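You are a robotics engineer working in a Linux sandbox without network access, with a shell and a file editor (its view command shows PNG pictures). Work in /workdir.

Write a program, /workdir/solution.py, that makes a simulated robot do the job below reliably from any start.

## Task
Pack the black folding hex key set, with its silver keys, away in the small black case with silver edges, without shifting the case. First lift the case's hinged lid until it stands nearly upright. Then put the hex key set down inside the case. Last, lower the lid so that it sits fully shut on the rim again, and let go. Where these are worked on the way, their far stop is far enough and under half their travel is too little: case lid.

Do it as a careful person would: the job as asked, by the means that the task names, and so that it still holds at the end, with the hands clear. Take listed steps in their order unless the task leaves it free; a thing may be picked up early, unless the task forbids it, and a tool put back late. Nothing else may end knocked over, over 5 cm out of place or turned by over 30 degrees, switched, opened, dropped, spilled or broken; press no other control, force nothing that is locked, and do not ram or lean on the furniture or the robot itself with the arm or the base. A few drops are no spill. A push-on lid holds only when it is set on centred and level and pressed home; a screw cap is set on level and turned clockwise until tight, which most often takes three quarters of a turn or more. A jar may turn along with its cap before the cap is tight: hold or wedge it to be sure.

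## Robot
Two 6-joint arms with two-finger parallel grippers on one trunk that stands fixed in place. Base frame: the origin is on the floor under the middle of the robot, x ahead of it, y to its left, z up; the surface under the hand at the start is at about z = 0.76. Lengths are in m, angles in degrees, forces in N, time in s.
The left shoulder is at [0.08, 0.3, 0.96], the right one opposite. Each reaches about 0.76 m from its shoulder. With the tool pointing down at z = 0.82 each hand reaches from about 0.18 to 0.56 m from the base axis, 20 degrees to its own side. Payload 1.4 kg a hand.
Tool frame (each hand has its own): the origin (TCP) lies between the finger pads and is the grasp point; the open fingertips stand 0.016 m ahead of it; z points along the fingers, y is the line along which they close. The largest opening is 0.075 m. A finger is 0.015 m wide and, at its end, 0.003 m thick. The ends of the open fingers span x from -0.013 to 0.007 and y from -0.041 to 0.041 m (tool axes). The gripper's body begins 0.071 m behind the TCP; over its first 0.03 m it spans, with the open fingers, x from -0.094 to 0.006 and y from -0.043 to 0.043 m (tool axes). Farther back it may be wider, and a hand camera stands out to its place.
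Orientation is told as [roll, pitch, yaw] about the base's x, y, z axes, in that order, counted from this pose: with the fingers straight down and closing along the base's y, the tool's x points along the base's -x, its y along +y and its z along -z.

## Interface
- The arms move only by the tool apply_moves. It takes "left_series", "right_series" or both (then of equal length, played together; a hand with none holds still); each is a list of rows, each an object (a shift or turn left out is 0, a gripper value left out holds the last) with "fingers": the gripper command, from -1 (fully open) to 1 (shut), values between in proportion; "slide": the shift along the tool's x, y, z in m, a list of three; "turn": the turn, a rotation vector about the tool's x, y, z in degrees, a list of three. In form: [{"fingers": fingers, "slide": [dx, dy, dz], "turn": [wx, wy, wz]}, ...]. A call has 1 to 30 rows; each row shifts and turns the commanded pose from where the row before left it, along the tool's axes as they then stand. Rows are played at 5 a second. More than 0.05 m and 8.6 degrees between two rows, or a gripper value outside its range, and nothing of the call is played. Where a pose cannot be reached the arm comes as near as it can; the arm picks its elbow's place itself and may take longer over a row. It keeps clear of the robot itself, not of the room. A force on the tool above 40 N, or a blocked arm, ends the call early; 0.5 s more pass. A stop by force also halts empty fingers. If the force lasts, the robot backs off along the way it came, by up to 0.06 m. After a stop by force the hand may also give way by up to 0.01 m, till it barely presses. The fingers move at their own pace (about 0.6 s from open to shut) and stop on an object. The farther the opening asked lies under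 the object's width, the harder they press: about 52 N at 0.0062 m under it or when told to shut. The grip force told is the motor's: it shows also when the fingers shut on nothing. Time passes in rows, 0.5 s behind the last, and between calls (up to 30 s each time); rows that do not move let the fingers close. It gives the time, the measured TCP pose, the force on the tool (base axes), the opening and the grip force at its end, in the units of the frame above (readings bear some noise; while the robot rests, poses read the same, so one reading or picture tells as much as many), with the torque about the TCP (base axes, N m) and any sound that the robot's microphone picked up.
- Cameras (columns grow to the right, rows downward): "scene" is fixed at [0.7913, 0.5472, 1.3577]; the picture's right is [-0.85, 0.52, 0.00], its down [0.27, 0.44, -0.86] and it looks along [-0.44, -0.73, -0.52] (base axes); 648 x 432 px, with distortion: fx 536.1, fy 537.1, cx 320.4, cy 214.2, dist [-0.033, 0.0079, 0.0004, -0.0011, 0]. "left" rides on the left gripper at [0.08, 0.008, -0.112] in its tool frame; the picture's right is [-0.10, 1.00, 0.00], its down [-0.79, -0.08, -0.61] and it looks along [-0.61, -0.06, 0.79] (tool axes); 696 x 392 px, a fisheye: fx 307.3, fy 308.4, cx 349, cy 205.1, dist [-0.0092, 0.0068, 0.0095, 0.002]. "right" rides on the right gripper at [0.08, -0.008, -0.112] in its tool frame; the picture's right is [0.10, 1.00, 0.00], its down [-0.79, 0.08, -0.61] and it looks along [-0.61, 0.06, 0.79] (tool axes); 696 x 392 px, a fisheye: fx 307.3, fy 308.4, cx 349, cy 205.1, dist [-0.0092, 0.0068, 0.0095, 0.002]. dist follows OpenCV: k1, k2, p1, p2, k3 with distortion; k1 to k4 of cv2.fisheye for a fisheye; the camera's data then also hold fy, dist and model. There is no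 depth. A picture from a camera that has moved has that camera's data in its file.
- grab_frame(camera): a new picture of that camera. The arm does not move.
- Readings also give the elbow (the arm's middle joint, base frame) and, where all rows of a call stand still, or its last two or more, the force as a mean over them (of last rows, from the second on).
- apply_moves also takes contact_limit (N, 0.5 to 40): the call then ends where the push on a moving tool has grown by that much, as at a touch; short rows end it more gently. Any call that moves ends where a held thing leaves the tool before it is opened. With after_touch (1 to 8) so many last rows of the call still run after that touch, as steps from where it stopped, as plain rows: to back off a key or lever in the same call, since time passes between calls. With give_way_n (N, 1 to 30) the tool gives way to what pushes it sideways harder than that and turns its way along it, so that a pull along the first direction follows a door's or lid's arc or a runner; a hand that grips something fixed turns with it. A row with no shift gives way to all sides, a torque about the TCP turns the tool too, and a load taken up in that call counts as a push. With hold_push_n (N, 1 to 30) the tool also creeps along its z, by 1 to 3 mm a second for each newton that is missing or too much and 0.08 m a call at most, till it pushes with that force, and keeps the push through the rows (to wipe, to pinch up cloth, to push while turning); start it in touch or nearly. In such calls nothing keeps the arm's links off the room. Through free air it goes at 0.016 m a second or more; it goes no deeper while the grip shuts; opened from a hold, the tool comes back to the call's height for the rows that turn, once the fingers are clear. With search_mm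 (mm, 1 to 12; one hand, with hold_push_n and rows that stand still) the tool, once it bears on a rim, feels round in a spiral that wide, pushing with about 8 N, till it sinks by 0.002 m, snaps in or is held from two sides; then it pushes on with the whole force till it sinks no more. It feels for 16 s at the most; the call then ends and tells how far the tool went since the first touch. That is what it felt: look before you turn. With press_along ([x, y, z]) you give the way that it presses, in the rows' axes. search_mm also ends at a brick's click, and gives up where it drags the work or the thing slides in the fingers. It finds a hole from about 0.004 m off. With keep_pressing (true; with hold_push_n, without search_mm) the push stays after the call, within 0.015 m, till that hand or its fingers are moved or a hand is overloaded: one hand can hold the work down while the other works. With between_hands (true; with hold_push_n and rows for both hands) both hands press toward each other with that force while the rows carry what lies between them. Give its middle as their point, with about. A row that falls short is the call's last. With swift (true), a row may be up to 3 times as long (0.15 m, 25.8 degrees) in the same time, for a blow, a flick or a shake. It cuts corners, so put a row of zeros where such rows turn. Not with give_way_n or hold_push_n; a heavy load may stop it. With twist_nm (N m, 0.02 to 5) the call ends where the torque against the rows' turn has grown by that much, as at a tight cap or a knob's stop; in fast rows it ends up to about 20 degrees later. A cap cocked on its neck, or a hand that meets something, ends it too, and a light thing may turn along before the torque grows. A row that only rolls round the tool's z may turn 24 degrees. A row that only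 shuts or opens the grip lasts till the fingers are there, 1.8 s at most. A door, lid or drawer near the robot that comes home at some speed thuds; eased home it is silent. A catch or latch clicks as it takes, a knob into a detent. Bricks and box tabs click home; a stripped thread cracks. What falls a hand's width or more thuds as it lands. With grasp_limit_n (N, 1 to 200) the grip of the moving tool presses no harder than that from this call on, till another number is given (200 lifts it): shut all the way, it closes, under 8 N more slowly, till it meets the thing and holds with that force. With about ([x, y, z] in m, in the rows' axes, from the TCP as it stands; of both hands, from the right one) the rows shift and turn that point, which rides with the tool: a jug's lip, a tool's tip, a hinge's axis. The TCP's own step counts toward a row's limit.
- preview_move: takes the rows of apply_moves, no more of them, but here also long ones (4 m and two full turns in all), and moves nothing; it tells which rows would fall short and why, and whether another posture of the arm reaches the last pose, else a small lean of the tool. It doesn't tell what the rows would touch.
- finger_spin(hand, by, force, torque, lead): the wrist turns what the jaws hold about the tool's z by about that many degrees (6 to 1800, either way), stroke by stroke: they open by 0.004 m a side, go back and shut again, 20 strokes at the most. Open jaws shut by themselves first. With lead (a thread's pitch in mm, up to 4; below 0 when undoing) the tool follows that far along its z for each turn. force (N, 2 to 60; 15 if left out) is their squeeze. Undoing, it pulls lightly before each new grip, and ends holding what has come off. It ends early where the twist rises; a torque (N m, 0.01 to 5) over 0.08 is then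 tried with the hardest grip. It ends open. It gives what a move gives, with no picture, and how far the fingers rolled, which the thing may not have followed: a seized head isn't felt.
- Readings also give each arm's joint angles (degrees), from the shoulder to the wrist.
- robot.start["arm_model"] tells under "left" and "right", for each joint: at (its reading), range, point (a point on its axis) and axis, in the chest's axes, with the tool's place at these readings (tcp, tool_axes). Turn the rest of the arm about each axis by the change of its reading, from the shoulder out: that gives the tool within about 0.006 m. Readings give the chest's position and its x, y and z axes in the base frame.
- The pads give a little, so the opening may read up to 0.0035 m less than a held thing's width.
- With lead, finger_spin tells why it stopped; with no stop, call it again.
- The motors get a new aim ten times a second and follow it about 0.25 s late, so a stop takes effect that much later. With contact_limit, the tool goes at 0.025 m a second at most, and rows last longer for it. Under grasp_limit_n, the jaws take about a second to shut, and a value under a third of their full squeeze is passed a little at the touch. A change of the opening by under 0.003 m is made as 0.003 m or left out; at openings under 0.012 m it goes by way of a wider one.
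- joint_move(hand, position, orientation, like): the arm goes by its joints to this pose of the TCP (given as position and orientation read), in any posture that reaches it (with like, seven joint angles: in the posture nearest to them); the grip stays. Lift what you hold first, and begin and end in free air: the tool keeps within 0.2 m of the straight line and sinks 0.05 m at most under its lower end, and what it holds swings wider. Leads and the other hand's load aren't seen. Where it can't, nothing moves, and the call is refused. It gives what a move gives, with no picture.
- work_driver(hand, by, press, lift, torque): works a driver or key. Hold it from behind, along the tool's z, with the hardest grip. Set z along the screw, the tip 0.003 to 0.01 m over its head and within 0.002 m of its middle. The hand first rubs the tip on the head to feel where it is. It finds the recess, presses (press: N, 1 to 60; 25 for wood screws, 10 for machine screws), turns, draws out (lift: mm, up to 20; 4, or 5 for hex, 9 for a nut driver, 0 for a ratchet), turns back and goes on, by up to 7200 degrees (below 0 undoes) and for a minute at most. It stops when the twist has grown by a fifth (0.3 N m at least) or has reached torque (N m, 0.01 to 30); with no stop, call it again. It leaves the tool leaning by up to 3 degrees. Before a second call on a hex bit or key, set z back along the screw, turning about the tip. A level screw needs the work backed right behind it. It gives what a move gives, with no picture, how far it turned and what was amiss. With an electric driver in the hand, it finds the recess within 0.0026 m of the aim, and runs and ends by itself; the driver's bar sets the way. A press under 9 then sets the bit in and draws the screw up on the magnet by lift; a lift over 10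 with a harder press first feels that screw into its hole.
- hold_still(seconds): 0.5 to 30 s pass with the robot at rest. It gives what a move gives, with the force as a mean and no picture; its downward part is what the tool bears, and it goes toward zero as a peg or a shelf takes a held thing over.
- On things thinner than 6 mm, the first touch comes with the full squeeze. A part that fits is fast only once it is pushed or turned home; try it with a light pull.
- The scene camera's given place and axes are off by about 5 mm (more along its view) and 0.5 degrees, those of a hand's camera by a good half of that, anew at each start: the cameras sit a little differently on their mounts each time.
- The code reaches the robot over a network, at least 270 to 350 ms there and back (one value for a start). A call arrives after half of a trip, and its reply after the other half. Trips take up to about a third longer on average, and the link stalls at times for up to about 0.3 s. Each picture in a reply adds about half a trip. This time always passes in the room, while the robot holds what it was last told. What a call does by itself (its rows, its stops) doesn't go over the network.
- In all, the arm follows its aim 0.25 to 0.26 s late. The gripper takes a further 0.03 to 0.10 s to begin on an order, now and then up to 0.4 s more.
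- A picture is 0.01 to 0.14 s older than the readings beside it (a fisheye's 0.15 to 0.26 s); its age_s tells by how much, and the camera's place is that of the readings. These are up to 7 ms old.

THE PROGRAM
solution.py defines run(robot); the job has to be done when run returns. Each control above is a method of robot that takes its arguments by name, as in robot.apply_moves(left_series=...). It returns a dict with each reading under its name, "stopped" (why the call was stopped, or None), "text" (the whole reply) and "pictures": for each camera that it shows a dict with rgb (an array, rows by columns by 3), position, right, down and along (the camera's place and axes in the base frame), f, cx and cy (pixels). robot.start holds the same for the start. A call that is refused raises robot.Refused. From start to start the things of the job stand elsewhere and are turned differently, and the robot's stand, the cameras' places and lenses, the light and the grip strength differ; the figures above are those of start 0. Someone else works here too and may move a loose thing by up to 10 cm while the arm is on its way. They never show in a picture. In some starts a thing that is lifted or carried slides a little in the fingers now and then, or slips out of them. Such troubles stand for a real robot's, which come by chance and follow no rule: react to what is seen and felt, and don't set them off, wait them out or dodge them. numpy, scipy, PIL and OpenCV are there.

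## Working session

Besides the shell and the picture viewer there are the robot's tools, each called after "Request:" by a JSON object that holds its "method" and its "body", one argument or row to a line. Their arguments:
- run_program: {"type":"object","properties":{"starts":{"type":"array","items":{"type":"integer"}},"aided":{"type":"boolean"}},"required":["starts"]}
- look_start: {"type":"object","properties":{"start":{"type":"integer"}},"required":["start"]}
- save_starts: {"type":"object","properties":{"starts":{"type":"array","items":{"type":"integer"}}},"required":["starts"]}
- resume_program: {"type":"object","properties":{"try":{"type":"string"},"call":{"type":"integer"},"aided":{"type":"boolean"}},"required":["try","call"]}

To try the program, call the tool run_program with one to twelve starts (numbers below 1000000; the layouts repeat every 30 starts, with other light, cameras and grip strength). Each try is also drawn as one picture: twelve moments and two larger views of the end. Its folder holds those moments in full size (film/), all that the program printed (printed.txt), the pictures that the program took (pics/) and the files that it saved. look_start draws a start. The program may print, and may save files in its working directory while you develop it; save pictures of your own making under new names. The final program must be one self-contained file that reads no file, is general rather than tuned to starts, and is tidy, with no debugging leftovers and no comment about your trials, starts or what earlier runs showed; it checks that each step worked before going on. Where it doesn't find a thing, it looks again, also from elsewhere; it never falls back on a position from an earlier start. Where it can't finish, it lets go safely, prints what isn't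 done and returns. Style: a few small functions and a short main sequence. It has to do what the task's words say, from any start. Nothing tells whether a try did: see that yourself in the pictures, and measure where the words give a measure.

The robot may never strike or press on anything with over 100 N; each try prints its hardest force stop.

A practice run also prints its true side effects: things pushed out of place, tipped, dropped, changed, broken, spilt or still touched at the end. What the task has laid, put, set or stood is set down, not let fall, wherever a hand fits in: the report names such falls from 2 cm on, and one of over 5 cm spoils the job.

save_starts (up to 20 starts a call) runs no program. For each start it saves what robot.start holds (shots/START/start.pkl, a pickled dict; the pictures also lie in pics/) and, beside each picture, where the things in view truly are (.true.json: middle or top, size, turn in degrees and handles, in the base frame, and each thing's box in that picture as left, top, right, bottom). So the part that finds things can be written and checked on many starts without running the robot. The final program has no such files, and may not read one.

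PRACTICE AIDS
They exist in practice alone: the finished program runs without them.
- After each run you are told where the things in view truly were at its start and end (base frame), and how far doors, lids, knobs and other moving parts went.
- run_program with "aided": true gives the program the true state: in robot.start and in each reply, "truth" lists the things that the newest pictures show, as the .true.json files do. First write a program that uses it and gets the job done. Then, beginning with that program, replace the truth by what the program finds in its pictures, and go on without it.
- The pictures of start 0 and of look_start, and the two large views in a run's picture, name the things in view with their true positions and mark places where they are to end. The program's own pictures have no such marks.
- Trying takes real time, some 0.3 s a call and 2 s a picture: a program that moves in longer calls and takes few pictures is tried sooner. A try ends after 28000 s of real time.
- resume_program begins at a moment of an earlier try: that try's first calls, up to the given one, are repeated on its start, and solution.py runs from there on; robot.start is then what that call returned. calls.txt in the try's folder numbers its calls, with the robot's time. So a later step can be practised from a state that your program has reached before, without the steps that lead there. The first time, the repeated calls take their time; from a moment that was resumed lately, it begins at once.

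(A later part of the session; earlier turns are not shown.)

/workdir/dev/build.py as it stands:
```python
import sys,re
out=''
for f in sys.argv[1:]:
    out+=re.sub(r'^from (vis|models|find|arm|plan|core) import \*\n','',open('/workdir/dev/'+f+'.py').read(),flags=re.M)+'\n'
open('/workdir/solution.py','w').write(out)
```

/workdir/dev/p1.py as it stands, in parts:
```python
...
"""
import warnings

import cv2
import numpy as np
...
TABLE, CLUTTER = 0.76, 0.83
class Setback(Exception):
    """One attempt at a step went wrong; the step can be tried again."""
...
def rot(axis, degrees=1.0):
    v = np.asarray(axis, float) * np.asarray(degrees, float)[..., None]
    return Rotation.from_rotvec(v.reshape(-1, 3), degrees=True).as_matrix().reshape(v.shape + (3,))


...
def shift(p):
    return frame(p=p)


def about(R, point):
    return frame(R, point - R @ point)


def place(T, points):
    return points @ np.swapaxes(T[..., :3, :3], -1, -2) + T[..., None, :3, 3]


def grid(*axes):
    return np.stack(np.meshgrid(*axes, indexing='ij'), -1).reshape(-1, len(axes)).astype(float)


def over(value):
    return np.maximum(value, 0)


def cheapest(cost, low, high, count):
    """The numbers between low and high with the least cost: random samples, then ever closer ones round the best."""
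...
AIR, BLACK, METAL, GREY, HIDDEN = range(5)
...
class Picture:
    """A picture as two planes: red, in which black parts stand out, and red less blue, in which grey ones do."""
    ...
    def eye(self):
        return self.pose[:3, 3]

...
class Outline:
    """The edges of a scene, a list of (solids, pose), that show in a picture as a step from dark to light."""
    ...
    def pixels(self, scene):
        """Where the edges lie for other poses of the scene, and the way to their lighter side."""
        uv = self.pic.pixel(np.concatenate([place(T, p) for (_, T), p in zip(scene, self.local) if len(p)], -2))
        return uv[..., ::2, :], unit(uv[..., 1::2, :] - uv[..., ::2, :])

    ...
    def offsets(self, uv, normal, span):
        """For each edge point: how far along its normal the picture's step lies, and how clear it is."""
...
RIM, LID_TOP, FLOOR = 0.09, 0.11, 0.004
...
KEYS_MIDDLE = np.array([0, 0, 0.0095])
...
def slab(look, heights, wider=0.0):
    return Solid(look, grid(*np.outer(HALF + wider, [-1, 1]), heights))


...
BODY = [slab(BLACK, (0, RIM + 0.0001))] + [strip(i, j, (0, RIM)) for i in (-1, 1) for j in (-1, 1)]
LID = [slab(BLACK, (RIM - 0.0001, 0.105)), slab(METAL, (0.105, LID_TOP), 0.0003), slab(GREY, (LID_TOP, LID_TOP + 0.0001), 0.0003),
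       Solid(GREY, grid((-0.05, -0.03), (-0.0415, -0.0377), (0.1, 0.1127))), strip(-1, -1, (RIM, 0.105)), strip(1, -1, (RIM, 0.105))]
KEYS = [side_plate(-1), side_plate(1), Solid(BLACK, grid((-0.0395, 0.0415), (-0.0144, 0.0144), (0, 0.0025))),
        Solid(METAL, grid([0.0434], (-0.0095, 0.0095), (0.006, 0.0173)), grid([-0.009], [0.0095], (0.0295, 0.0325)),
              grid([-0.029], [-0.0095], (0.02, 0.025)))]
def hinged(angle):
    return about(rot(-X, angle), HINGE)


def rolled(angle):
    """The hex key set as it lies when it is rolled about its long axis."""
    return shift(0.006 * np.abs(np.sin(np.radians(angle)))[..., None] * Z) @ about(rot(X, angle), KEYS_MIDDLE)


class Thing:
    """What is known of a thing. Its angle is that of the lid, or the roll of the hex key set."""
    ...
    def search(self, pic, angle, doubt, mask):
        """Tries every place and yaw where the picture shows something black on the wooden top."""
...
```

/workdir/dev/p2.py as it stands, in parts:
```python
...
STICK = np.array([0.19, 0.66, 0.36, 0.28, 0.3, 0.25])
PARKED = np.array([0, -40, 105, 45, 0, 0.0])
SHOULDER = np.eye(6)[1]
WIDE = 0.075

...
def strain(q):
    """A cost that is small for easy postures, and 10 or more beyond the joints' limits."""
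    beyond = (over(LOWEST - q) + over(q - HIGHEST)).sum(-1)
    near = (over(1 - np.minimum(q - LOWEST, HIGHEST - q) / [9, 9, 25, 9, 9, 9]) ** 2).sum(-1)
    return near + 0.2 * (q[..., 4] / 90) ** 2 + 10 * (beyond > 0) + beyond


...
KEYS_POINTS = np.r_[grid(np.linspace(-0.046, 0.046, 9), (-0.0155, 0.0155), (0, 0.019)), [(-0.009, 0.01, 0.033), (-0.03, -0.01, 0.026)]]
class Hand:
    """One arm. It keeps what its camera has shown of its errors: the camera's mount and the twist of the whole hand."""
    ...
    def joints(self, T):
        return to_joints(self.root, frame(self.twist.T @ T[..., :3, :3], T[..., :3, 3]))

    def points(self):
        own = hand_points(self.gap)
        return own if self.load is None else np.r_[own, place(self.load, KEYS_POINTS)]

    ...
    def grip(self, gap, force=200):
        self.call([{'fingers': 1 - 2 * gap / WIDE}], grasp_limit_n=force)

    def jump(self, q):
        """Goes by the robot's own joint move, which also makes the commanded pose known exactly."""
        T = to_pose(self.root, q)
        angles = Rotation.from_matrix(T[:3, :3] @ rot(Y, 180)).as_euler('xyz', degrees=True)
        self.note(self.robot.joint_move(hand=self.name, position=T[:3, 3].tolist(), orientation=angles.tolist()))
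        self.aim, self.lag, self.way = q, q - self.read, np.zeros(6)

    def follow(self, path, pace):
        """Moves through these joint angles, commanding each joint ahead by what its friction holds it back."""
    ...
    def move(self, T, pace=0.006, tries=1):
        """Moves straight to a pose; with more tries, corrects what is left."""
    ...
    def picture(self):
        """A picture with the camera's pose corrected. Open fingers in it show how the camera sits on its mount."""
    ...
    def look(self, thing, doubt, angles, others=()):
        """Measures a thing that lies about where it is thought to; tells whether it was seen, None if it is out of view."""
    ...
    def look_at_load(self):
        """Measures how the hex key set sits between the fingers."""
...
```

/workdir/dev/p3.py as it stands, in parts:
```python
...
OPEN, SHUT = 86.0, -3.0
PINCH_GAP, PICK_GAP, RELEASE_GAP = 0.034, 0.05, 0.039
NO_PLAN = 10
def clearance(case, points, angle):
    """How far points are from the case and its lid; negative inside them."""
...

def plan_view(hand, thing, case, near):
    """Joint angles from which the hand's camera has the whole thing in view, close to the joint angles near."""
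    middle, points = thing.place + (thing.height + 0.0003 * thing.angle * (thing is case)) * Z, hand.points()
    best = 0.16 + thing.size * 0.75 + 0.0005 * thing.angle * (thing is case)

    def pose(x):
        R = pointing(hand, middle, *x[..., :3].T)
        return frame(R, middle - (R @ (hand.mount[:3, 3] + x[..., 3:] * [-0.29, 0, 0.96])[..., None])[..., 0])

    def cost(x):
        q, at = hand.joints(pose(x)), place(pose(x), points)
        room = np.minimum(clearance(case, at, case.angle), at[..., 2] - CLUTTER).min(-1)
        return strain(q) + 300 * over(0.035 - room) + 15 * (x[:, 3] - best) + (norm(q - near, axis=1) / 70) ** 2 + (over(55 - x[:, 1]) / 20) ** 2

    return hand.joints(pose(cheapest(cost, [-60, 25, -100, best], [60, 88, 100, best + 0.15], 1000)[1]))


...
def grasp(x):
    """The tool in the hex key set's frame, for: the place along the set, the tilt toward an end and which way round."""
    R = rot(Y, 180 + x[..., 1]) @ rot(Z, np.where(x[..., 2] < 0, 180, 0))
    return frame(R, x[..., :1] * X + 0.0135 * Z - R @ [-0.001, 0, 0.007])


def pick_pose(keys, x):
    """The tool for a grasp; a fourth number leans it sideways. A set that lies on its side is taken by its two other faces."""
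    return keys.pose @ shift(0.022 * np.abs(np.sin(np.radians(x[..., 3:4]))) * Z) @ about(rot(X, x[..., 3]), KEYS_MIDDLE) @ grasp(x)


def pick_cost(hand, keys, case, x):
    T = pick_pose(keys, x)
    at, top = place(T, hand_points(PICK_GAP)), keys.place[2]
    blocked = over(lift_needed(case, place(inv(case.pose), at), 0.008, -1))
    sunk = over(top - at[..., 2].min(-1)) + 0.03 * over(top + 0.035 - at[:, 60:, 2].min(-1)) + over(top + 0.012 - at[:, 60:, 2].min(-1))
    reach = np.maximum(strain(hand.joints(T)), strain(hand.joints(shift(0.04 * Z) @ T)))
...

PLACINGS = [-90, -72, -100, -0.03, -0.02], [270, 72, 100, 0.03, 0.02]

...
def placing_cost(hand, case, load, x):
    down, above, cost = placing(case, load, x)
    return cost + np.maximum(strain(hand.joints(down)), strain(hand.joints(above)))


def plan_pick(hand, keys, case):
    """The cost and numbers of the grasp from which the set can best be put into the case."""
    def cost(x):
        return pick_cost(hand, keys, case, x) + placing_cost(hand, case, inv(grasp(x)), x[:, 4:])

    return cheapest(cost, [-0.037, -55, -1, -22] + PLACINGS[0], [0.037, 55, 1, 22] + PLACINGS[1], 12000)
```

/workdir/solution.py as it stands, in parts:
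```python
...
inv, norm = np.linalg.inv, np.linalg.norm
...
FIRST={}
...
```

```bash
cd /workdir; python3 - <<'EOF'
import re
p='dev/p2.py';s=open(p).read()
s=s.replace("PARKED = np.array([0, -40, 105, 45, 0, 0.0])\nSHOULDER = np.eye(6)[1]\n","PARKED = np.array([0, -48, 118, 48, 0, 0.0])\n")
s=s.replace("""        angles = Rotation.from_matrix(T[:3, :3] @ rot(Y, 180)).as_euler('xyz', degrees=True)
""","""        angles = Rotation.from_matrix(T[:3, :3] @ rot(Y, 180)).as_euler('xyz', degrees=True)
""")
open(p,'w').write(s)
p='dev/p1.py';s=open(p).read()
s=s.replace("import warnings\n\n","")
open(p,'w').write(s)
p='dev/p3.py';s=open(p).read()
s=s.replace('''def plan_view(''','''def plan_path(hand, goal, case):
    """Joint angles that lead to the goal through free air: the arm is raised on the way as little as will do."""
    lifts = grid((0, 4, 8, 12, 17, 23, 30, 40), (0, 0.7, -0.5))
    raised = lifts[:, :1] * (np.outer(lifts[:, 1], [0, 0, 1, 0, 0, 0]) - [0, 1, 0, 0, 0, 0])
    corners = [hand.read + 0 * raised, hand.read + raised, goal + raised, goal + 0 * raised]
    paths = np.concatenate([np.linspace(a, b, n, axis=1) for a, b, n in zip(corners, corners[1:], (12, 30, 12))], 1)
    at = place(hand.pose(paths), hand.points())
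    room = np.minimum(clearance(case, at, case.angle), at[..., 2] - CLUTTER)
    wanted = np.minimum(*(room[:, [i]] + 0.5 * norm(at - at[:, [i]], axis=-1) for i in (0, -1))).clip(max=0.03)
    best = (5000 * over(wanted - room - 0.002).max((1, 2)) + strain(paths).max(1) + lifts[:, 0] * (1 + abs(lifts[:, 1])) / 4).argmin()
    return [corner[best] for corner in corners[1:]]


def plan_view(''')
s=s.replace('''def pick_pose(keys, x):
    """The tool for a grasp; a fourth number leans it sideways. A set that lies on its side is taken by its two other faces."""
    return keys.pose @ shift(0.022 * np.abs(np.sin(np.radians(x[..., 3:4]))) * Z) @ about(rot(X, x[..., 3]), KEYS_MIDDLE) @ grasp(x)
''','''def pick_pose(keys, x):
    """The tool for a grasp; a fourth number leans it sideways."""
    lift = 0.022 * np.abs(np.sin(np.radians(x[..., 3:4]))) + place(rolled(keys.angle), KEYS_MIDDLE)[0, 2] - KEYS_MIDDLE[2]
    return keys.pose @ shift(lift * Z) @ about(rot(X, x[..., 3]), KEYS_MIDDLE) @ grasp(x)


def held(keys, x):
    """The pose of the hex key set in the tool's frame, once the fingers have shut on it."""
    return inv(grasp(x)) @ about(rot(X, keys.angle), KEYS_MIDDLE)
''')
s=s.replace("placing_cost(hand, case, inv(grasp(x)), x[:, 4:])","placing_cost(hand, case, held(keys, x), x[:, 4:])")
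s=s.replace("PLACINGS = [-90, -72, -100, -0.03, -0.02], [270, 72, 100, 0.03, 0.02]","PLACINGS = [-90, -72, -180, -0.03, -0.02], [270, 72, 180, 0.03, 0.02]")
s=s.replace("PLACINGS[1], 12000)","PLACINGS[1], 40000)")
open(p,'w').write(s)
EOF
cat > dev/p4.py <<'EOF'
# ---------------------------------------------------------------- the job

LID_ANGLES = [0, 12, 25, 40, 55, 70, 84]
ROLLS = [0, 90, -90, 180]


class Bench:
    """The two hands and the two things, with the ways to get about and to look for them."""

    def __init__(self, robot):
        self.robot, self.hands = robot, [Hand(robot, name) for name in ('left', 'right')]
        self.case = Thing('case', lambda T, a: [(BODY, T), (LID, T @ hinged(a))], 0.135, 0.055, 5)
        self.keys = Thing('hex key set', lambda T, a: [(KEYS, T @ rolled(a))], 0.05, 0.01, 0)

    def travel(self, hand, goal):
        for other in self.hands:
            if other is not hand and norm(other.read - PARKED) > 8:
                other.follow(plan_path(other, PARKED, self.case), 0.035)
        hand.follow(plan_path(hand, goal, self.case), 0.035)
        hand.follow([goal], 0.01)

    def hiding(self, thing):
        """What stands in the way of a look at a thing."""
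        if thing is self.case:
            return []
        return [([slab(HIDDEN, (0, RIM), 0.004)], self.case.pose), ([slab(HIDDEN, (RIM, LID_TOP), 0.004)], self.case.pose @ hinged(self.case.angle))]

    def views(self):
        """Pictures to search, with their doubt and mask: from where the cameras are, then from elsewhere."""
        def scene():
            return Picture(self.robot.grab_frame(camera='scene')['pictures']['scene']), 0.5, []

        yield scene()
        for hand in self.hands:
            if norm(hand.read - PARKED) > 8:
                yield hand.picture(), hand.doubt, hand.mask()
                self.travel(hand, PARKED)
                yield scene()
        for shoulder, elbow, pitch in ((-5, 95, 45), (20, 65, 50)):
            for heading in (45, 20):
                for hand in self.hands:
                    self.travel(hand, np.array([-hand.side * heading, shoulder, elbow, pitch, 0, 0]))
                    yield hand.picture(), hand.doubt, hand.mask()

    def find(self, thing):
        for pic, doubt, mask in self.views():
            for angle in thing.angles:
                score, x = thing.search(pic, angle, doubt, mask + self.hiding(thing))
                if score > (0.55 if thing is self.case else 0.68):
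                    thing.place, thing.yaw, thing.angle = x[:3], x[3], x[7]
                    return
        raise Setback(f'the {thing.name} was not found')

    def survey(self, hand, thing, near=None):
        """Measures a thing with a hand's camera; if it has gone from its place, finds it anew and has the step start again."""
        self.travel(hand, plan_view(hand, thing, self.case, hand.read if near is None else near))
        if not hand.look(thing, 0.012, thing.angles, self.hiding(thing)):
            self.find(thing)
            raise Setback(f'the {thing.name} was not where it had been')

    def confirm(self, hand, thing):
        """Measures a thing once more from close by."""
        if hand.look(thing, 0.003, [thing.angle], self.hiding(thing)) is False:
            raise Setback(f'the {thing.name} was not where it had been')

    def recover(self):
        """After a setback: notes a lost load, frees the fingers and lifts the hands out of the way."""
        for hand in self.hands:
            if hand.load is not None and hand.gap < 0.012:
                hand.load, self.keys.angles = None, ROLLS
            if hand.load is None and hand.gap < PINCH_GAP:
                hand.grip(PINCH_GAP)
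            for pose in hand.way_out:
                hand.move(pose, 0.01)
            hand.way_out = []


def turn_lid(bench, goal, tolerance):
    """Turns the lid toward the goal, unless a look shows that it is there already; tells whether it was."""
    case = bench.case
    work = plan_lid(bench.hands, case, goal)
    hand = work.hand
    hand.grip(WIDE)
    bench.survey(hand, case, hand.joints(work.pose(case.angle)))
    work = plan_lid([hand], case, goal)
    hand.grip(work.gap)
    bench.travel(hand, hand.joints(work.pose(case.angle, 0.04)))
    hand.way_out = [hand.pose()]
    for away in (0.025, 0.012):
        hand.move(work.pose(case.angle, away))
        bench.confirm(hand, case)
    hand.move(work.pose(case.angle, 0.007), 0.004, tries=2)
    hand.move(work.pose(case.angle, -0.001), 0.003)
    case.angles = LID_ANGLES
    if work.kind == 'pinch':
        hand.grip(0, force=6)
        if not 0.016 < hand.gap < 0.024:
            raise Setback('the fingers missed the tab')
    for angle in np.linspace(case.angle, work.goal, int(abs(work.goal - case.angle) / 7) + 2)[1:]:
        case.angle, hand.way_out = over(angle), [work.pose(angle, 0.035)]
        hand.move(work.pose(angle), 0.003)
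    bench.recover()
    bench.survey(hand, case)
    return abs(case.angle - np.clip(goal, 0, 88)) < tolerance


def pick_keys(bench):
    case, keys = bench.case, bench.keys
    if keys.place is None:
        bench.find(keys)
    (_, x), hand = min(((plan_pick(hand, keys, case), hand) for hand in bench.hands), key=lambda plan: plan[0][0])
    hand.grip(WIDE)
    bench.survey(hand, keys, hand.joints(pick_pose(keys, x)))
    _, x = plan_pick(hand, keys, case)
    if pick_cost(hand, keys, case, x[None])[0] > NO_PLAN:
        raise Setback('the hex key set is out of reach')
    hand.grip(PICK_GAP)
    bench.travel(hand, hand.joints(shift(0.05 * Z) @ pick_pose(keys, x)))
    hand.way_out = [hand.pose()]
    for height in (0.04, 0.025):
        hand.move(shift(height * Z) @ pick_pose(keys, x), tries=2)
        bench.confirm(hand, keys)
    hand.move(pick_pose(keys, x), 0.004, tries=2)
    hand.grip(0, force=30)
    if not 0.015 < hand.gap < 0.036:
        raise Setback('the fingers missed the hex key set')
    hand.load, keys.place = held(keys, x), None
    bench.recover()
    return hand


def put_keys(bench):
    case = bench.case
    hand = next((hand for hand in bench.hands if hand.load is not None), None) or pick_keys(bench)

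    def plan():
        hand.look_at_load()
        return cheapest(lambda x: placing_cost(hand, case, hand.load, x), *PLACINGS, 10000)[1][None]

    def poses():
        return [T[0] for T in placing(case, hand.load, x)[:2]]

    x = plan()
    bench.survey(hand, case, hand.joints(poses()[1]))
    x = plan()
    bench.travel(hand, hand.joints(shift(0.015 * Z) @ poses()[1]))
    bench.confirm(hand, case)
    hand.move(poses()[1], tries=2)
    hand.way_out = [shift(0.015 * Z) @ poses()[1]]
    hand.move(poses()[0], 0.004)
    hand.grip(RELEASE_GAP)
    hand.load = None
    bench.recover()
    return True


def attempt(bench, step, *arguments):
    for _ in range(8):
        try:
            bench.recover()
            if step(bench, *arguments):
                return
        except Setback as setback:
            print('trying again:', setback)
    raise Unfinished


def run(robot):
    bench = Bench(robot)
    for hand in bench.hands:
        hand.jump(PARKED)
    bench.find(bench.case)
    attempt(bench, turn_lid, OPEN, 10)
    attempt(bench, put_keys)
    attempt(bench, turn_lid, SHUT, 1.5)
    bench.travel(bench.hands[0], PARKED)
EOF
sed -i 's/        self.load = None  # the pose of the hex key set in the tool.s frame, while it is held/&\n        self.way_out = []  # the poses through which it draws back from its present work/' dev/p2.py
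cat > dev/d1.py <<'EOF'

# ======== debugging wrapper
import pickle, time, traceback
np.set_printoptions(suppress=True,linewidth=200,formatter={'float':lambda v:f'{v:.1f}'})
VIEWS=[];LAST={};FIRST={};LOG=open('log.txt','w')
def log(*a):
    print(f"[{LAST.get('n',0)}]",*a,file=LOG,flush=True)
def draw(pic,scene,size=400,gamma=0.6,span=3,text=''):
    e=Outline(pic,scene)
    if len(e.plane)<2:
        im=cv2.resize(pic.data['rgb'][:,:,::-1].copy(),(size,size));cv2.putText(im,text,(4,14),0,0.5,(255,255,0),1);return im
    uv,normal=e.pixels(scene);off,clear=e.offsets(uv,normal,span)
    m=(uv.min(0)+uv.max(0))/2;S=min(size*0.75/np.ptp(uv,axis=0).max(),5)
    M=np.array([[S,0,size/2-m[0]*S],[0,S,size/2-m[1]*S]])
    im=cv2.warpAffine(pic.data['rgb'][:,:,::-1].copy(),M,(size,size),flags=cv2.INTER_CUBIC)
    im=(255*(im/255.)**gamma).astype(np.uint8)
    for a,o,c in zip(uv*S+M[:,2],off,clear): cv2.circle(im,tuple(int(round(v)) for v in a),1,(0,255,0) if c>0.5 and abs(o)<1.2 else (255,0,0),-1)
    cv2.putText(im,text,(4,14),0,0.5,(255,255,0),1)
    return im
def sheet():
    ims=list(VIEWS)
    while len(ims)%6: ims.append(ims[0]*0)
    cv2.imwrite('views.png',np.vstack([np.hstack(ims[i:i+6]) for i in range(0,len(ims),6)]))
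def tr(n): return LAST.get('truth',{}).get(n)
def state():
    c,l,k=tr('instrument case'),tr('case lid'),tr('folding hex key set')
    if not c or not l: return ''
    f=FIRST.setdefault('c',c)
    s=f"lid {l['now']:.0f} case {((np.array(c['centre'])-f['centre'])*1000@rot(Z,f['yaw']))} y{c['yaw']-f['yaw']:.0f}"
    if k: s+=f" hex {((np.array(k['centre'])-c['centre'])*1000@rot(Z,c['yaw']))+[0,0,45]} y{(k['yaw']-c['yaw']+180)%360-180:.0f} t{k['tilt']}"
    return s
class Spy:
    def __init__(self,robot): self.r=robot;self.start=robot.start;self.Refused=robot.Refused
    def __getattr__(self,n):
        def f(**k):
            r=getattr(self.r,n)(**k);LAST['n']=LAST.get('n',0)+1
            if 'truth' in r: LAST.setdefault('truth',{}).update({t['name']:t for t in r['truth']})
            if n!='grab_frame': LAST['reply']=r
            if r.get('stopped'): log('STOP',r['stopped'])
            if 'short' in r.get('text','') or 'sound' in r.get('text','').lower(): log('TEXT',[l for l in r['text'].split('\n') if 'short' in l or 'sound' in l.lower()])
            return r
        return f
_best_fit=best_fit;FITS=[]
def best_fit(pic,model,*a,**k):
    r=_best_fit(pic,model,*a,**k);FITS.append((r[0],r[1],pic,model,a[0]));return r
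def shown(tag):
    if not FITS: log(tag,'out of view',state());return
    q,x,pic,model,prior=max(FITS,key=lambda f:f[0]);others=sorted((round(f[0],2) for f in FITS),reverse=True)[1:2];FITS.clear()
    VIEWS.append(draw(pic,model(x),320,text=f"{LAST['n']} {tag} {q:.2f}"));sheet()
    d=(x-prior)*([1e3]*3+[1]*(len(x)-3))
    log(tag,f'q{q:.2f}',others,d,f'a{x[-1]:.1f}' if len(x)==8 else '',state())
def wrap(cls,name,after):
    old=getattr(cls,name)
    def new(self,*a,**k):
        r=old(self,*a,**k);after(self,r,*a,**k);return r
    setattr(cls,name,new)
wrap(Hand,'look',lambda h,r,t,d,*a,**k:shown(f'{h.name[0]} {t.name[:4]} {d*1000:.0f}'))
wrap(Hand,'look_at_load',lambda h,r:shown(f'{h.name[0]} load'))
wrap(Hand,'grip',lambda h,r,g,**k:log(h.name[0],'grip',g,k,'->',h.gap,state()))
wrap(Hand,'move',lambda h,r,T,*a,**k:log('  move',(h.pose()-T)[:3,3]*1000,f'{h.gap*1000:.1f}',np.array(LAST['reply'][h.name+'_force']),state()))
wrap(Bench,'travel',lambda b,r,h,q:log(h.name[0],'travel',q.round(),(h.read-q).round(1)))
def _searched(t,r,pic,angle,doubt,mask):
    log('search',t.name,angle,f'q{r[0]:.2f}',None if r[1] is None else r[1]*[1e3,1e3,1e3,1,1,1,1,1])
    if r[1] is not None: VIEWS.append(draw(pic,t.model(pic.eye,mask)(r[1]),320,text=f"{LAST['n']} search {r[0]:.2f}"));sheet()
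wrap(Thing,'search',_searched)
_plan_lid=plan_lid
def plan_lid(*a):
    w=_plan_lid(*a);log('plan',w.kind,w.hand.name,f'{w.cost:.1f}',w.goal,w.numbers);return w
_plan_pick=plan_pick
def plan_pick(h,k,c):
    r=_plan_pick(h,k,c);log('pickplan',h.name,f'{r[0]:.1f}',r[1]*[1e3,1,1,1,1,1,1,1e3,1e3]);return r
_placing=placing
def placing(case,load,x):
    r=_placing(case,load,x)
    if len(x)==1:
        L=inv(case.pose)@r[0][0]@load;s=f"{x[0]*[1,1,1,1e3,1e3]} low {place(L,KEYS_POINTS)[:,2].min()*1e3:.0f} mid {place(L,KEYS_MIDDLE)[0]*1e3}"
        if LAST.get('pl')!=s: log('placing',s);LAST['pl']=s
    return r
_print=print
def print(*a,**k):
    if 'file' not in k: log(*a)
    _print(*a,**k)
_run=run
def run(robot):
    try: _run(Spy(robot))
    except Exception: print(traceback.format_exc()[-600:])
    log('end',state())
EOF
python3 dev/build.py p1 p2 p3 p4 d1; python3 -c "import ast;ast.parse(open('solution.py').read())"
```

```text
(no output)
```

Request:
{"method": "run_program", "body": {
  "starts": [21],
  "aided": true
}}

```text
start 21: the program ran to its end; ended at 453 s after 259 calls; force stops 0; side effects: none; picture: runs/013_start21/film.png
truly, at the start (base frame, m): case lid middle [0.466, -0.167, 0.861], turned to -0.0 degrees (shut 0.0, open 88.0); folding hex key set middle [0.513, 0.016, 0.77], turned 157.0 degrees; instrument case middle [0.466, -0.168, 0.805], turned -142.0 degrees; mode switch middle [0.491, -0.386, 0.823], slid to 0.0 (shut 0.0, open 0.016); cycle key middle [0.518, -0.356, 0.82], slid to -0.0 (shut 0.0, open 0.003); close key middle [0.541, -0.333, 0.82], slid to -0.0 (shut 0.0, open 0.003); printed wedge middle [0.347, -0.204, 0.764], turned -135.0 degrees; open key middle [0.564, -0.31, 0.82], slid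 to -0.0 (shut 0.0, open 0.003); driver power switch middle [0.52, -0.416, 0.823], slid to 0.0 (shut 0.0, open 0.016); claw driver middle [0.537, -0.368, 0.788], turned -135.0 degrees; steel base plate middle [0.39, -0.491, 0.766], turned -135.0 degrees; thickest hex key middle [0.513, 0.024, 0.779], turned to 3.8 degrees (shut 0.0, open 180.0); thick hex key middle [0.507, 0.019, 0.781], turned to 9.0 degrees (shut 0.0, open 180.0); thin hex key middle [0.501, 0.016, 0.782], turned to 13.0 degrees (shut 0.0, open 180.0); wooden test cylinder middle [0.689, -0.414, 0.815], turned -135.0 degrees; thinnest hex key middle [0.496, 0.013, 0.782], turned to 17.0 degrees (shut 0.0, open 180.0)
truly, at the end (base frame, m): case lid middle [0.466, -0.171, 0.861], turned to -0.0 degrees (shut 0.0, open 88.0); folding hex key set middle [0.439, -0.19, 0.807], turned 128.0 degrees; instrument case middle [0.466, -0.171, 0.805], turned -142.0 degrees; printed wedge middle [0.347, -0.204, 0.764], turned -135.0 degrees; thickest hex key middle [0.428, -0.187, 0.806], turned to 3.5 degrees (shut 0.0, open 180.0); thick hex key middle [0.431, -0.18, 0.808], turned to 8.7 degrees (shut 0.0, open 180.0); thin hex key middle [0.433, -0.174, 0.81], turned to 12.9 degrees (shut 0.0, open 180.0); thinnest hex key middle [0.435, -0.17, 0.812], turned to 16.9 degrees (shut 0.0, open 180.0); mode switch middle [0.491, -0.386, 0.823], slid to 0.0 (shut 0.0, open 0.016); cycle key middle [0.518, -0.356, 0.82], slid to -0.0 (shut 0.0, open 0.003); close key middle [0.541, -0.333, 0.82], slid to -0.0 (shut 0.0, open 0.003); driver power switch middle [0.52, -0.416, 0.823], slid to 0.0 (shut 0.0, open 0.016); steel base plate middle [0.39, -0.491, 0.766], turned -135.0 degrees; open key middle [0.564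, -0.31, 0.82], slid to -0.0 (shut 0.0, open 0.003); claw driver middle [0.537, -0.368, 0.788], turned -135.0 degrees
truly, parts that move: case lid turns from 0 (shut) to 88 (open) degrees: -0 at the start, -0 to 83.2 on the way, -0 at the end; mode switch slides from 0 (shut) to 16 (open) mm: 0 at the start, 0 to 0 on the way, 0 at the end; cycle key slides from 0 (shut) to 3 (open) mm: -0 at the start, -0 to -0 on the way, -0 at the end; close key slides from 0 (shut) to 3 (open) mm: -0 at the start, -0 to -0 on the way, -0 at the end; open key slides from 0 (shut) to 3 (open) mm: -0 at the start, -0 to -0 on the way, -0 at the end; driver power switch slides from 0 (shut) to 16 (open) mm: 0 at the start, 0 to 0 on the way, 0 at the end; thickest hex key turns from 0 (shut) to 180 (open) degrees: 3.8 at the start, 3.3 to 3.8 on the way, 3.5 at the end; thick hex key turns from 0 (shut) to 180 (open) degrees: 9 at the start, 8.7 to 9 on the way, 8.7 at the end
```

```bash
cd /workdir/runs/013_start21; ls; cat printed.txt | head -20; cut -c1-170 log.txt | grep -v "  move" | head -90
```

```text
calls.txt
film
film.png
log.txt
pics
printed.txt
solution.py
views.png
[3] search case 0 q0.94 [469.5 -177.9 760.1 218.0 -0.4 0.1 -0.0 0.0]
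[3] plan pinch right 0.2 86.0 [55.9 0.0 -0.4 0.2]
[4] r grip 0.075 {} -> 0.075 lid -0 case [0.0 0.0 0.0] y0 hex [-150.3 -116.1 10.0] y-61 t0
[6] r travel [36.0 22.0 77.0 59.0 -35.0 84.0] [-0.0 0.1 -0.5 0.3 -0.4 0.3]
[7] r case 12 q0.81 [] [-3.3 14.5 4.4 -0.5 0.6 -2.7 -1.0 0.0] a0.0 lid -0 case [0.0 0.0 0.0] y0 hex [-150.3 -116.1 10.0] y-61 t0
[7] plan pinch right 0.2 86.0 [53.9 0.2 -0.9 0.2]
[8] r grip 0.034 {} -> 0.0341 lid -0 case [0.0 0.0 0.0] y0 hex [-150.3 -116.1 10.0] y-61 t0
[10] r travel [44.0 44.0 53.0 77.0 -55.0 102.0] [-0.1 0.3 -0.1 -0.3 0.0 0.0]
[12] r case 3 q0.73 [] [-0.6 0.6 0.1 -0.0 0.1 -0.2 -0.0 0.0] a0.0 lid -0 case [0.0 0.0 0.0] y0 hex [-150.3 -116.1 10.0] y-61 t0
[14] r case 3 q0.78 [] [-0.4 -0.2 0.2 0.0 -0.0 -0.1 -0.0 0.0] a0.0 lid -0 case [0.0 0.0 0.0] y0 hex [-150.3 -116.1 10.0] y-61 t0
[17] r grip 0 {'force': 6} -> 0.0198 lid -0 case [0.0 0.0 0.0] y-1 hex [-148.3 -118.7 10.0] y-60 t0
[31] r grip 0.034 {} -> 0.0337 lid 82 case [0.6 0.8 0.0] y0 hex [-150.9 -116.8 10.0] y-61 t0
[34] r travel [35.0 22.0 59.0 75.0 -25.0 71.0] [0.2 -0.1 -0.0 0.0 -0.0 0.1]
[35] r case 12 q0.84 [0.79] [-0.0 -1.3 -4.0 0.8 -0.1 0.1 0.1 -1.6] a82.4 lid 82 case [0.6 0.8 0.0] y0 hex [-150.9 -116.8 10.0] y-61 t0
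[36] r grip 0.034 {} -> 0.0337 lid 82 case [0.6 0.8 0.0] y0 hex [-150.9 -116.8 10.0] y-61 t0
[37] search hex key set 0 q0.93 [511.6 -5.7 759.9 157.6 0.0 -0.0 0.0 0.0]
[37] pickplan left 12.5 [36.6 37.3 -0.2 -5.2 -2.5 -47.1 34.3 0.1 -2.6]
[37] pickplan right 3.7 [36.2 28.7 0.7 3.4 157.1 -72.0 -53.1 24.6 0.8]
[38] r grip 0.075 {} -> 0.0749 lid 82 case [0.6 0.8 0.0] y0 hex [-150.9 -116.8 10.0] y-61 t0
[40] r travel [38.0 43.0 55.0 57.0 -1.0 -104.0] [-0.2 0.1 -0.2 0.1 0.1 -0.7]
[41] r hex  12 q0.84 [] [0.2 24.7 3.1 -1.0 0.2 0.0 -0.1 0.0] a0.0 lid 82 case [0.6 0.8 0.0] y0 hex [-150.9 -116.8 10.0] y-61 t0
[41] pickplan right 3.7 [35.3 32.3 0.2 -3.2 24.7 -68.4 59.9 -14.1 0.6]
[42] r grip 0.05 {} -> 0.0499 lid 82 case [0.6 0.8 0.0] y0 hex [-150.9 -116.8 10.0] y-61 t0
[44] r travel [52.0 53.0 61.0 39.0 -32.0 -106.0] [0.1 0.6 0.7 -0.6 -0.3 -0.3]
[47] r hex  3 q0.53 [] [-1.4 -0.3 2.1 0.2 -0.0 -0.0 0.1 0.0] a0.0 lid 82 case [0.6 0.8 0.0] y0 hex [-150.9 -116.8 10.0] y-61 t0
[49] r hex  3 q0.55 [] [-1.4 2.4 1.8 0.2 0.0 -0.0 0.2 0.0] a0.0 lid 82 case [0.6 0.8 0.0] y0 hex [-150.9 -116.8 10.0] y-61 t0
[51] r grip 0 {'force': 30} -> 0.0308 lid 82 case [0.6 0.8 0.0] y0 hex [-151.1 -115.4 11.0] y-60 t0
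[53] r load q0.54 [] [-1.6 -0.3 -1.5 0.3 1.5 -0.4]  lid 82 case [0.6 0.8 0.0] y0 hex [-144.1 -114.6 39.0] y-60 t2
[53] placing [26.4 -68.6 49.9 -17.3 -1.4] low 4 mid [-17.3 -1.4 53.4]
[56] r travel [42.0 15.0 75.0 67.0 -36.0 104.0] [-0.0 0.5 -0.2 -0.2 -0.2 -0.0]
[57] r case 12 q0.83 [0.81] [1.6 -3.7 -2.8 -0.0 -0.1 0.1 -0.0 -0.2] a83.8 lid 82 case [0.6 0.8 0.0] y0 hex [2.1 -115.9 180.0] y54 t69
[58] r load q0.43 [] [1.6 0.4 1.9 0.3 -0.1 -0.2]  lid 82 case [0.6 0.8 0.0] y0 hex [2.1 -115.9 180.0] y54 t69
[58] placing [157.7 -72.0 -44.9 20.8 0.9] low 4 mid [20.8 0.9 53.2]
[60] r travel [31.0 17.0 82.0 44.0 -45.0 46.0] [-0.0 0.2 -0.4 0.6 0.1 -0.2]
[61] r case 3 q0.69 [] [-0.8 2.1 3.6 0.0 0.2 0.1 0.0 2.3] a86.1 lid 82 case [0.6 0.8 0.0] y0 hex [21.7 3.4 161.0] y167 t80
[66] r grip 0.039 {} -> 0.0388 lid 82 case [0.6 0.8 0.0] y0 hex [18.7 4.4 54.0] y157 t79
[67] plan pinch right 0.2 -3.0 [40.4 0.0 -0.8 0.2]
[68] r grip 0.075 {} -> 0.0748 lid 82 case [0.6 0.8 0.0] y0 hex [35.4 -9.9 52.0] y-64 t104
[70] r travel [36.0 22.0 60.0 75.0 -27.0 70.0] [0.1 0.1 -0.1 -0.3 0.2 0.0]
[71] r case 12 q0.81 [0.81] [0.4 -1.4 -0.4 -0.2 0.1 0.3 -0.0 11.9] a81.9 lid 82 case [0.6 0.8 0.0] y0 hex [35.4 -9.9 52.0] y-64 t104
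[71] plan pinch right 0.2 -3.0 [42.9 0.0 -1.0 0.2]
[72] r grip 0.034 {} -> 0.0344 lid 82 case [0.6 0.8 0.0] y0 hex [35.4 -9.9 52.0] y-64 t104
[74] r travel [25.0 37.0 44.0 71.0 -42.0 73.0] [0.1 0.2 -0.3 -0.0 -0.2 0.1]
[76] r case 3 q0.80 [] [1.9 -1.4 2.5 -0.4 -0.1 -0.1 -0.2 0.1] a81.9 lid 82 case [0.6 0.8 0.0] y0 hex [35.4 -9.9 52.0] y-64 t104
[78] r case 3 q0.80 [] [0.3 -0.1 -0.2 -0.2 -0.1 0.1 -0.1 -0.2] a81.8 lid 82 case [0.6 0.8 0.0] y0 hex [35.4 -9.9 52.0] y-64 t104
[82] r grip 0 {'force': 6} -> 0.0197 lid 83 case [0.6 0.8 0.0] y0 hex [34.6 -9.3 52.0] y-64 t104
[96] r grip 0.034 {} -> 0.0337 lid 10 case [1.2 1.6 0.0] y0 hex [35.4 -9.9 52.0] y-65 t105
[99] r travel [37.0 20.0 79.0 57.0 -36.0 91.0] [0.0 0.5 0.4 -0.3 0.1 -0.1]
[100] r case 12 q0.73 [0.6] [-2.1 2.7 1.4 -0.7 -0.1 0.1 -0.1 -2.6] a9.4 lid 10 case [1.2 1.6 0.0] y0 hex [35.4 -9.9 52.0] y-65 t105
[101] r grip 0.034 {} -> 0.0337 lid 10 case [1.2 1.6 0.0] y0 hex [35.4 -9.9 52.0] y-65 t105
[101] plan pinch right 0.0 -3.0 [2.8 0.1 0.7 -0.0]
[102] r grip 0.075 {} -> 0.0747 lid 10 case [1.2 1.6 0.0] y0 hex [35.4 -9.9 52.0] y-65 t105
[104] r travel [24.0 27.0 61.0 74.0 -0.0 -91.0] [0.1 -0.0 -0.1 0.1 -0.1 -0.1]
[105] r case 12 q0.72 [0.72] [-1.3 -3.3 -1.1 0.1 -0.3 0.1 0.0 -1.2] a10.8 lid 10 case [1.2 1.6 0.0] y0 hex [35.4 -9.9 52.0] y-65 t105
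[105] plan pinch right 0.0 -3.0 [2.8 0.1 0.7 0.0]
[106] r grip 0.034 {} -> 0.0341 lid 10 case [1.2 1.6 0.0] y0 hex [35.4 -9.9 52.0] y-65 t105
[108] r travel [32.0 38.0 49.0 76.0 -4.0 -94.0] [-0.1 0.4 -0.3 0.1 0.1 0.1]
[110] r case 3 q0.94 [] [0.7 0.4 1.2 0.0 -0.0 -0.1 0.0 -0.2] a10.6 lid 10 case [1.2 1.6 0.0] y0 hex [35.4 -9.9 52.0] y-65 t105
[112] r case 3 q0.94 [] [-0.7 -0.0 -0.9 0.0 0.1 -0.1 -0.0 -0.1] a10.5 lid 10 case [1.2 1.6 0.0] y0 hex [35.4 -9.9 52.0] y-65 t105
[115] r grip 0 {'force': 6} -> 0.0199 lid 10 case [1.2 1.6 0.0] y0 hex [36.0 -9.1 52.0] y-66 t106
[118] r grip 0.034 {} -> 0.0339 lid 9 case [1.2 1.6 0.0] y0 hex [36.0 -9.1 52.0] y-67 t107
[121] r travel [24.0 27.0 63.0 72.0 -1.0 -89.0] [0.0 -0.0 -0.2 -0.3 0.1 0.1]
[122] r case 12 q0.69 [0.69] [0.8 -1.2 0.4 0.1 -0.3 0.1 0.0 -2.4] a9.6 lid 9 case [1.2 1.6 0.0] y0 hex [36.0 -9.1 52.0] y-67 t107
[123] r grip 0.034 {} -> 0.0339 lid 9 case [1.2 1.6 0.0] y0 hex [36.0 -9.1 52.0] y-67 t107
[123] plan pinch right 0.0 -3.0 [2.5 0.0 0.5 0.0]
[124] r grip 0.075 {} -> 0.0745 lid 9 case [1.2 1.6 0.0] y0 hex [36.0 -9.1 52.0] y-67 t107
[126] r travel [24.0 26.0 61.0 74.0 -1.0 -92.0] [-0.0 -0.2 -0.2 0.2 -0.0 -0.2]
[127] r case 12 q0.74 [0.74] [-0.0 0.4 -0.2 -0.2 -0.3 0.1 -0.0 -2.1] a9.9 lid 9 case [1.2 1.6 0.0] y0 hex [36.0 -9.1 52.0] y-67 t107
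[127] plan pinch right 0.0 -3.0 [4.2 0.1 0.4 0.0]
[128] r grip 0.034 {} -> 0.0345 lid 9 case [1.2 1.6 0.0] y0 hex [36.0 -9.1 52.0] y-67 t107
[130] r travel [33.0 39.0 49.0 76.0 -6.0 -93.0] [-0.1 0.2 -0.5 0.2 0.1 -0.1]
[132] r case 3 q0.94 [] [-0.4 1.8 0.2 0.2 0.2 -0.2 0.1 -0.2] a9.7 lid 9 case [1.2 1.6 0.0] y0 hex [36.0 -9.1 52.0] y-67 t107
[134] r case 3 q0.95 [] [0.0 -0.8 -0.0 -0.1 0.1 -0.1 -0.1 0.1] a9.8 lid 9 case [1.2 1.6 0.0] y0 hex [36.0 -9.1 52.0] y-67 t107
[138] r grip 0 {'force': 6} -> 0.0198 lid 9 case [1.2 1.6 0.0] y-1 hex [35.4 -7.9 52.0] y-67 t108
[141] r grip 0.034 {} -> 0.0339 lid 8 case [1.2 1.6 0.0] y-1 hex [35.4 -7.9 52.0] y-67 t109
[144] r travel [25.0 27.0 62.0 73.0 -1.0 -88.0] [-0.2 0.9 -0.1 0.3 0.1 0.0]
[145] r case 12 q0.70 [0.69] [0.4 -1.7 -0.5 -0.2 -0.0 0.2 -0.0 8.6] a8.6 lid 8 case [1.2 1.6 0.0] y-1 hex [35.4 -7.9 52.0] y-67 t109
[146] r grip 0.034 {} -> 0.0339 lid 8 case [1.2 1.6 0.0] y-1 hex [35.4 -7.9 52.0] y-67 t109
[146] plan pinch right 0.0 -3.0 [2.0 -0.0 0.8 0.0]
[147] r grip 0.075 {} -> 0.075 lid 8 case [1.2 1.6 0.0] y-1 hex [35.4 -7.9 52.0] y-67 t109
[149] r travel [23.0 27.0 61.0 74.0 -0.0 -92.0] [-0.3 -0.3 -0.7 0.5 0.4 0.0]
[150] r case 12 q0.77 [0.75] [0.3 0.4 0.5 -0.1 -0.0 0.2 -0.0 9.1] a9.1 lid 8 case [1.2 1.6 0.0] y-1 hex [35.4 -7.9 52.0] y-67 t109
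[150] plan pinch right 0.0 -3.0 [3.9 0.0 0.4 -0.0]
[151] r grip 0.034 {} -> 0.0335 lid 8 case [1.2 1.6 0.0] y-1 hex [35.4 -7.9 52.0] y-67 t109
[153] r travel [33.0 39.0 49.0 76.0 -5.0 -93.0] [-0.0 0.6 -0.2 0.2 -0.0 -0.0]
[155] r case 3 q0.95 [] [-0.8 1.1 -0.3 0.2 0.2 -0.1 0.1 -0.4] a8.7 lid 8 case [1.2 1.6 0.0] y-1 hex [35.4 -7.9 52.0] y-67 t109
[157] r case 3 q0.94 [] [-0.1 0.5 0.3 0.0 0.1 -0.1 -0.0 0.1] a8.8 lid 8 case [1.2 1.6 0.0] y-1 hex [35.4 -7.9 52.0] y-67 t109
[160] r grip 0 {'force': 6} -> 0.0199 lid 8 case [1.2 1.6 0.0] y-1 hex [36.0 -7.1 52.0] y-68 t110
[163] r grip 0.034 {} -> 0.0339 lid 7 case [1.2 1.6 0.0] y-1 hex [35.2 -6.5 52.0] y-70 t111
[166] r travel [25.0 27.0 62.0 73.0 -1.0 -88.0] [-0.0 0.3 0.1 -0.1 0.2 0.0]
```

View /workdir/runs/013_start21/film.png

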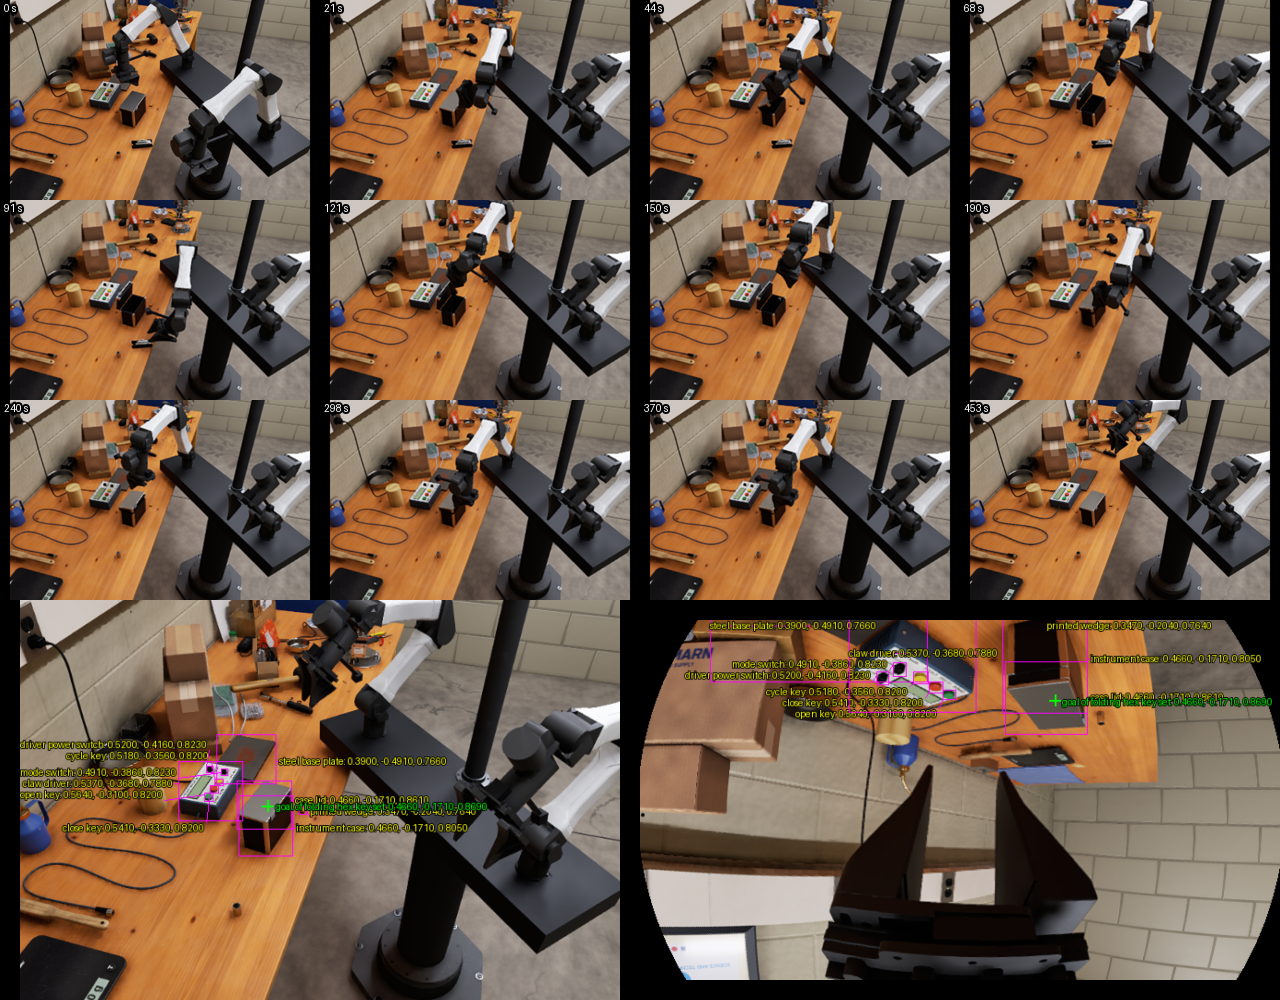

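```bash
cd /workdir/runs/013_start21; grep -n "^\[6[0-9]\]" log.txt | cut -c1-170; grep "grip 0.034 {} -> 0.033[0-9]* lid" log.txt | cut -c1-120 | tail -12; tail -4 log.txt; sed -n 58,70p calls.txt | cut -c1-150
```

```text
56:[60] r travel [31.0 17.0 82.0 44.0 -45.0 46.0] [-0.0 0.2 -0.4 0.6 0.1 -0.2]
57:[61] r case 3 q0.69 [] [-0.8 2.1 3.6 0.0 0.2 0.1 0.0 2.3] a86.1 lid 82 case [0.6 0.8 0.0] y0 hex [21.7 3.4 161.0] y167 t80
58:[63]   move [-0.9 -0.7 -2.0] 30.8 [1.5 0.4 -0.1] lid 82 case [0.6 0.8 0.0] y0 hex [22.5 2.8 147.0] y167 t80
59:[65]   move [1.3 1.6 3.1] 30.8 [0.0 1.1 1.8] lid 82 case [0.6 0.8 0.0] y0 hex [17.5 2.9 54.0] y166 t81
60:[66] r grip 0.039 {} -> 0.0388 lid 82 case [0.6 0.8 0.0] y0 hex [18.7 4.4 54.0] y157 t79
61:[67]   move [2.2 -0.0 2.9] 38.8 [2.0 0.7 -1.6] lid 82 case [0.6 0.8 0.0] y0 hex [35.4 -9.9 52.0] y-64 t104
62:[67] plan pinch right 0.2 -3.0 [40.4 0.0 -0.8 0.2]
63:[68] r grip 0.075 {} -> 0.0748 lid 82 case [0.6 0.8 0.0] y0 hex [35.4 -9.9 52.0] y-64 t104
[151] r grip 0.034 {} -> 0.0335 lid 8 case [1.2 1.6 0.0] y-1 hex [35.4 -7.9 52.0] y-67 t109
[163] r grip 0.034 {} -> 0.0339 lid 7 case [1.2 1.6 0.0] y-1 hex [35.2 -6.5 52.0] y-70 t111
[168] r grip 0.034 {} -> 0.0339 lid 7 case [1.2 1.6 0.0] y-1 hex [35.2 -6.5 52.0] y-70 t111
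[173] r grip 0.034 {} -> 0.0335 lid 7 case [1.2 1.6 0.0] y-1 hex [35.2 -6.5 52.0] y-70 t111
[186] r grip 0.034 {} -> 0.0339 lid 6 case [1.8 2.4 0.0] y-1 hex [35.8 -5.7 51.0] y-73 t113
[191] r grip 0.034 {} -> 0.0339 lid 6 case [1.8 2.4 0.0] y-1 hex [35.8 -5.7 51.0] y-73 t113
[208] r grip 0.034 {} -> 0.0339 lid 5 case [1.8 2.4 0.0] y-1 hex [34.2 -4.5 50.0] y-78 t115
[213] r grip 0.034 {} -> 0.0339 lid 5 case [1.8 2.4 0.0] y-1 hex [34.2 -4.5 50.0] y-78 t115
[218] r grip 0.034 {} -> 0.0335 lid 5 case [1.8 2.4 0.0] y-1 hex [34.2 -4.5 50.0] y-78 t115
[230] r grip 0.034 {} -> 0.0339 lid 4 case [1.8 2.4 0.0] y-1 hex [34.2 -4.5 50.0] y-80 t116
[235] r grip 0.034 {} -> 0.0339 lid 4 case [1.8 2.4 0.0] y-1 hex [34.2 -4.5 50.0] y-80 t117
[252] r grip 0.034 {} -> 0.0339 lid -0 case [1.8 2.4 0.0] y0 hex [33.0 -1.7 47.0] y-90 t126
[255] r travel [23.0 28.0 61.0 74.0 0.0 -91.0] [0.1 0.5 -0.4 0.3 -0.0 0.3]
[256] r case 12 q0.66 [0.66] [0.8 -0.1 2.3 0.1 0.1 0.1 0.0 1.1] a1.1 lid -0 case [1.8 2.4 0.0] y0 hex [33.0 -1.7 47.0] y-90 t126
[259] l travel [0.0 -48.0 118.0 48.0 0.0 0.0] [0.2 -0.3 0.1 -0.2 -0.3 0.1]
[259] end lid -0 case [1.8 2.4 0.0] y0 hex [33.0 -1.7 47.0] y-90 t126
58 116.9 s grab_frame
59 121.0 s apply_moves
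60 122.0 s apply_moves
61 122.2 s grab_frame
62 124.5 s apply_moves
63 125.5 s apply_moves
64 132.4 s apply_moves
65 134.2 s apply_moves
66 135.3 s apply_moves
67 139.7 s apply_moves
68 142.1 s apply_moves
69 145.0 s apply_moves
70 146.0 s apply_moves
```

```bash
cd /workdir/runs/013_start21; python3 -c "
import cv2
im=cv2.imread('views.png');print(im.shape);cv2.imwrite('/workdir/viz/a.png',im[:960])"
```

```text
(2560, 1920, 3)
```

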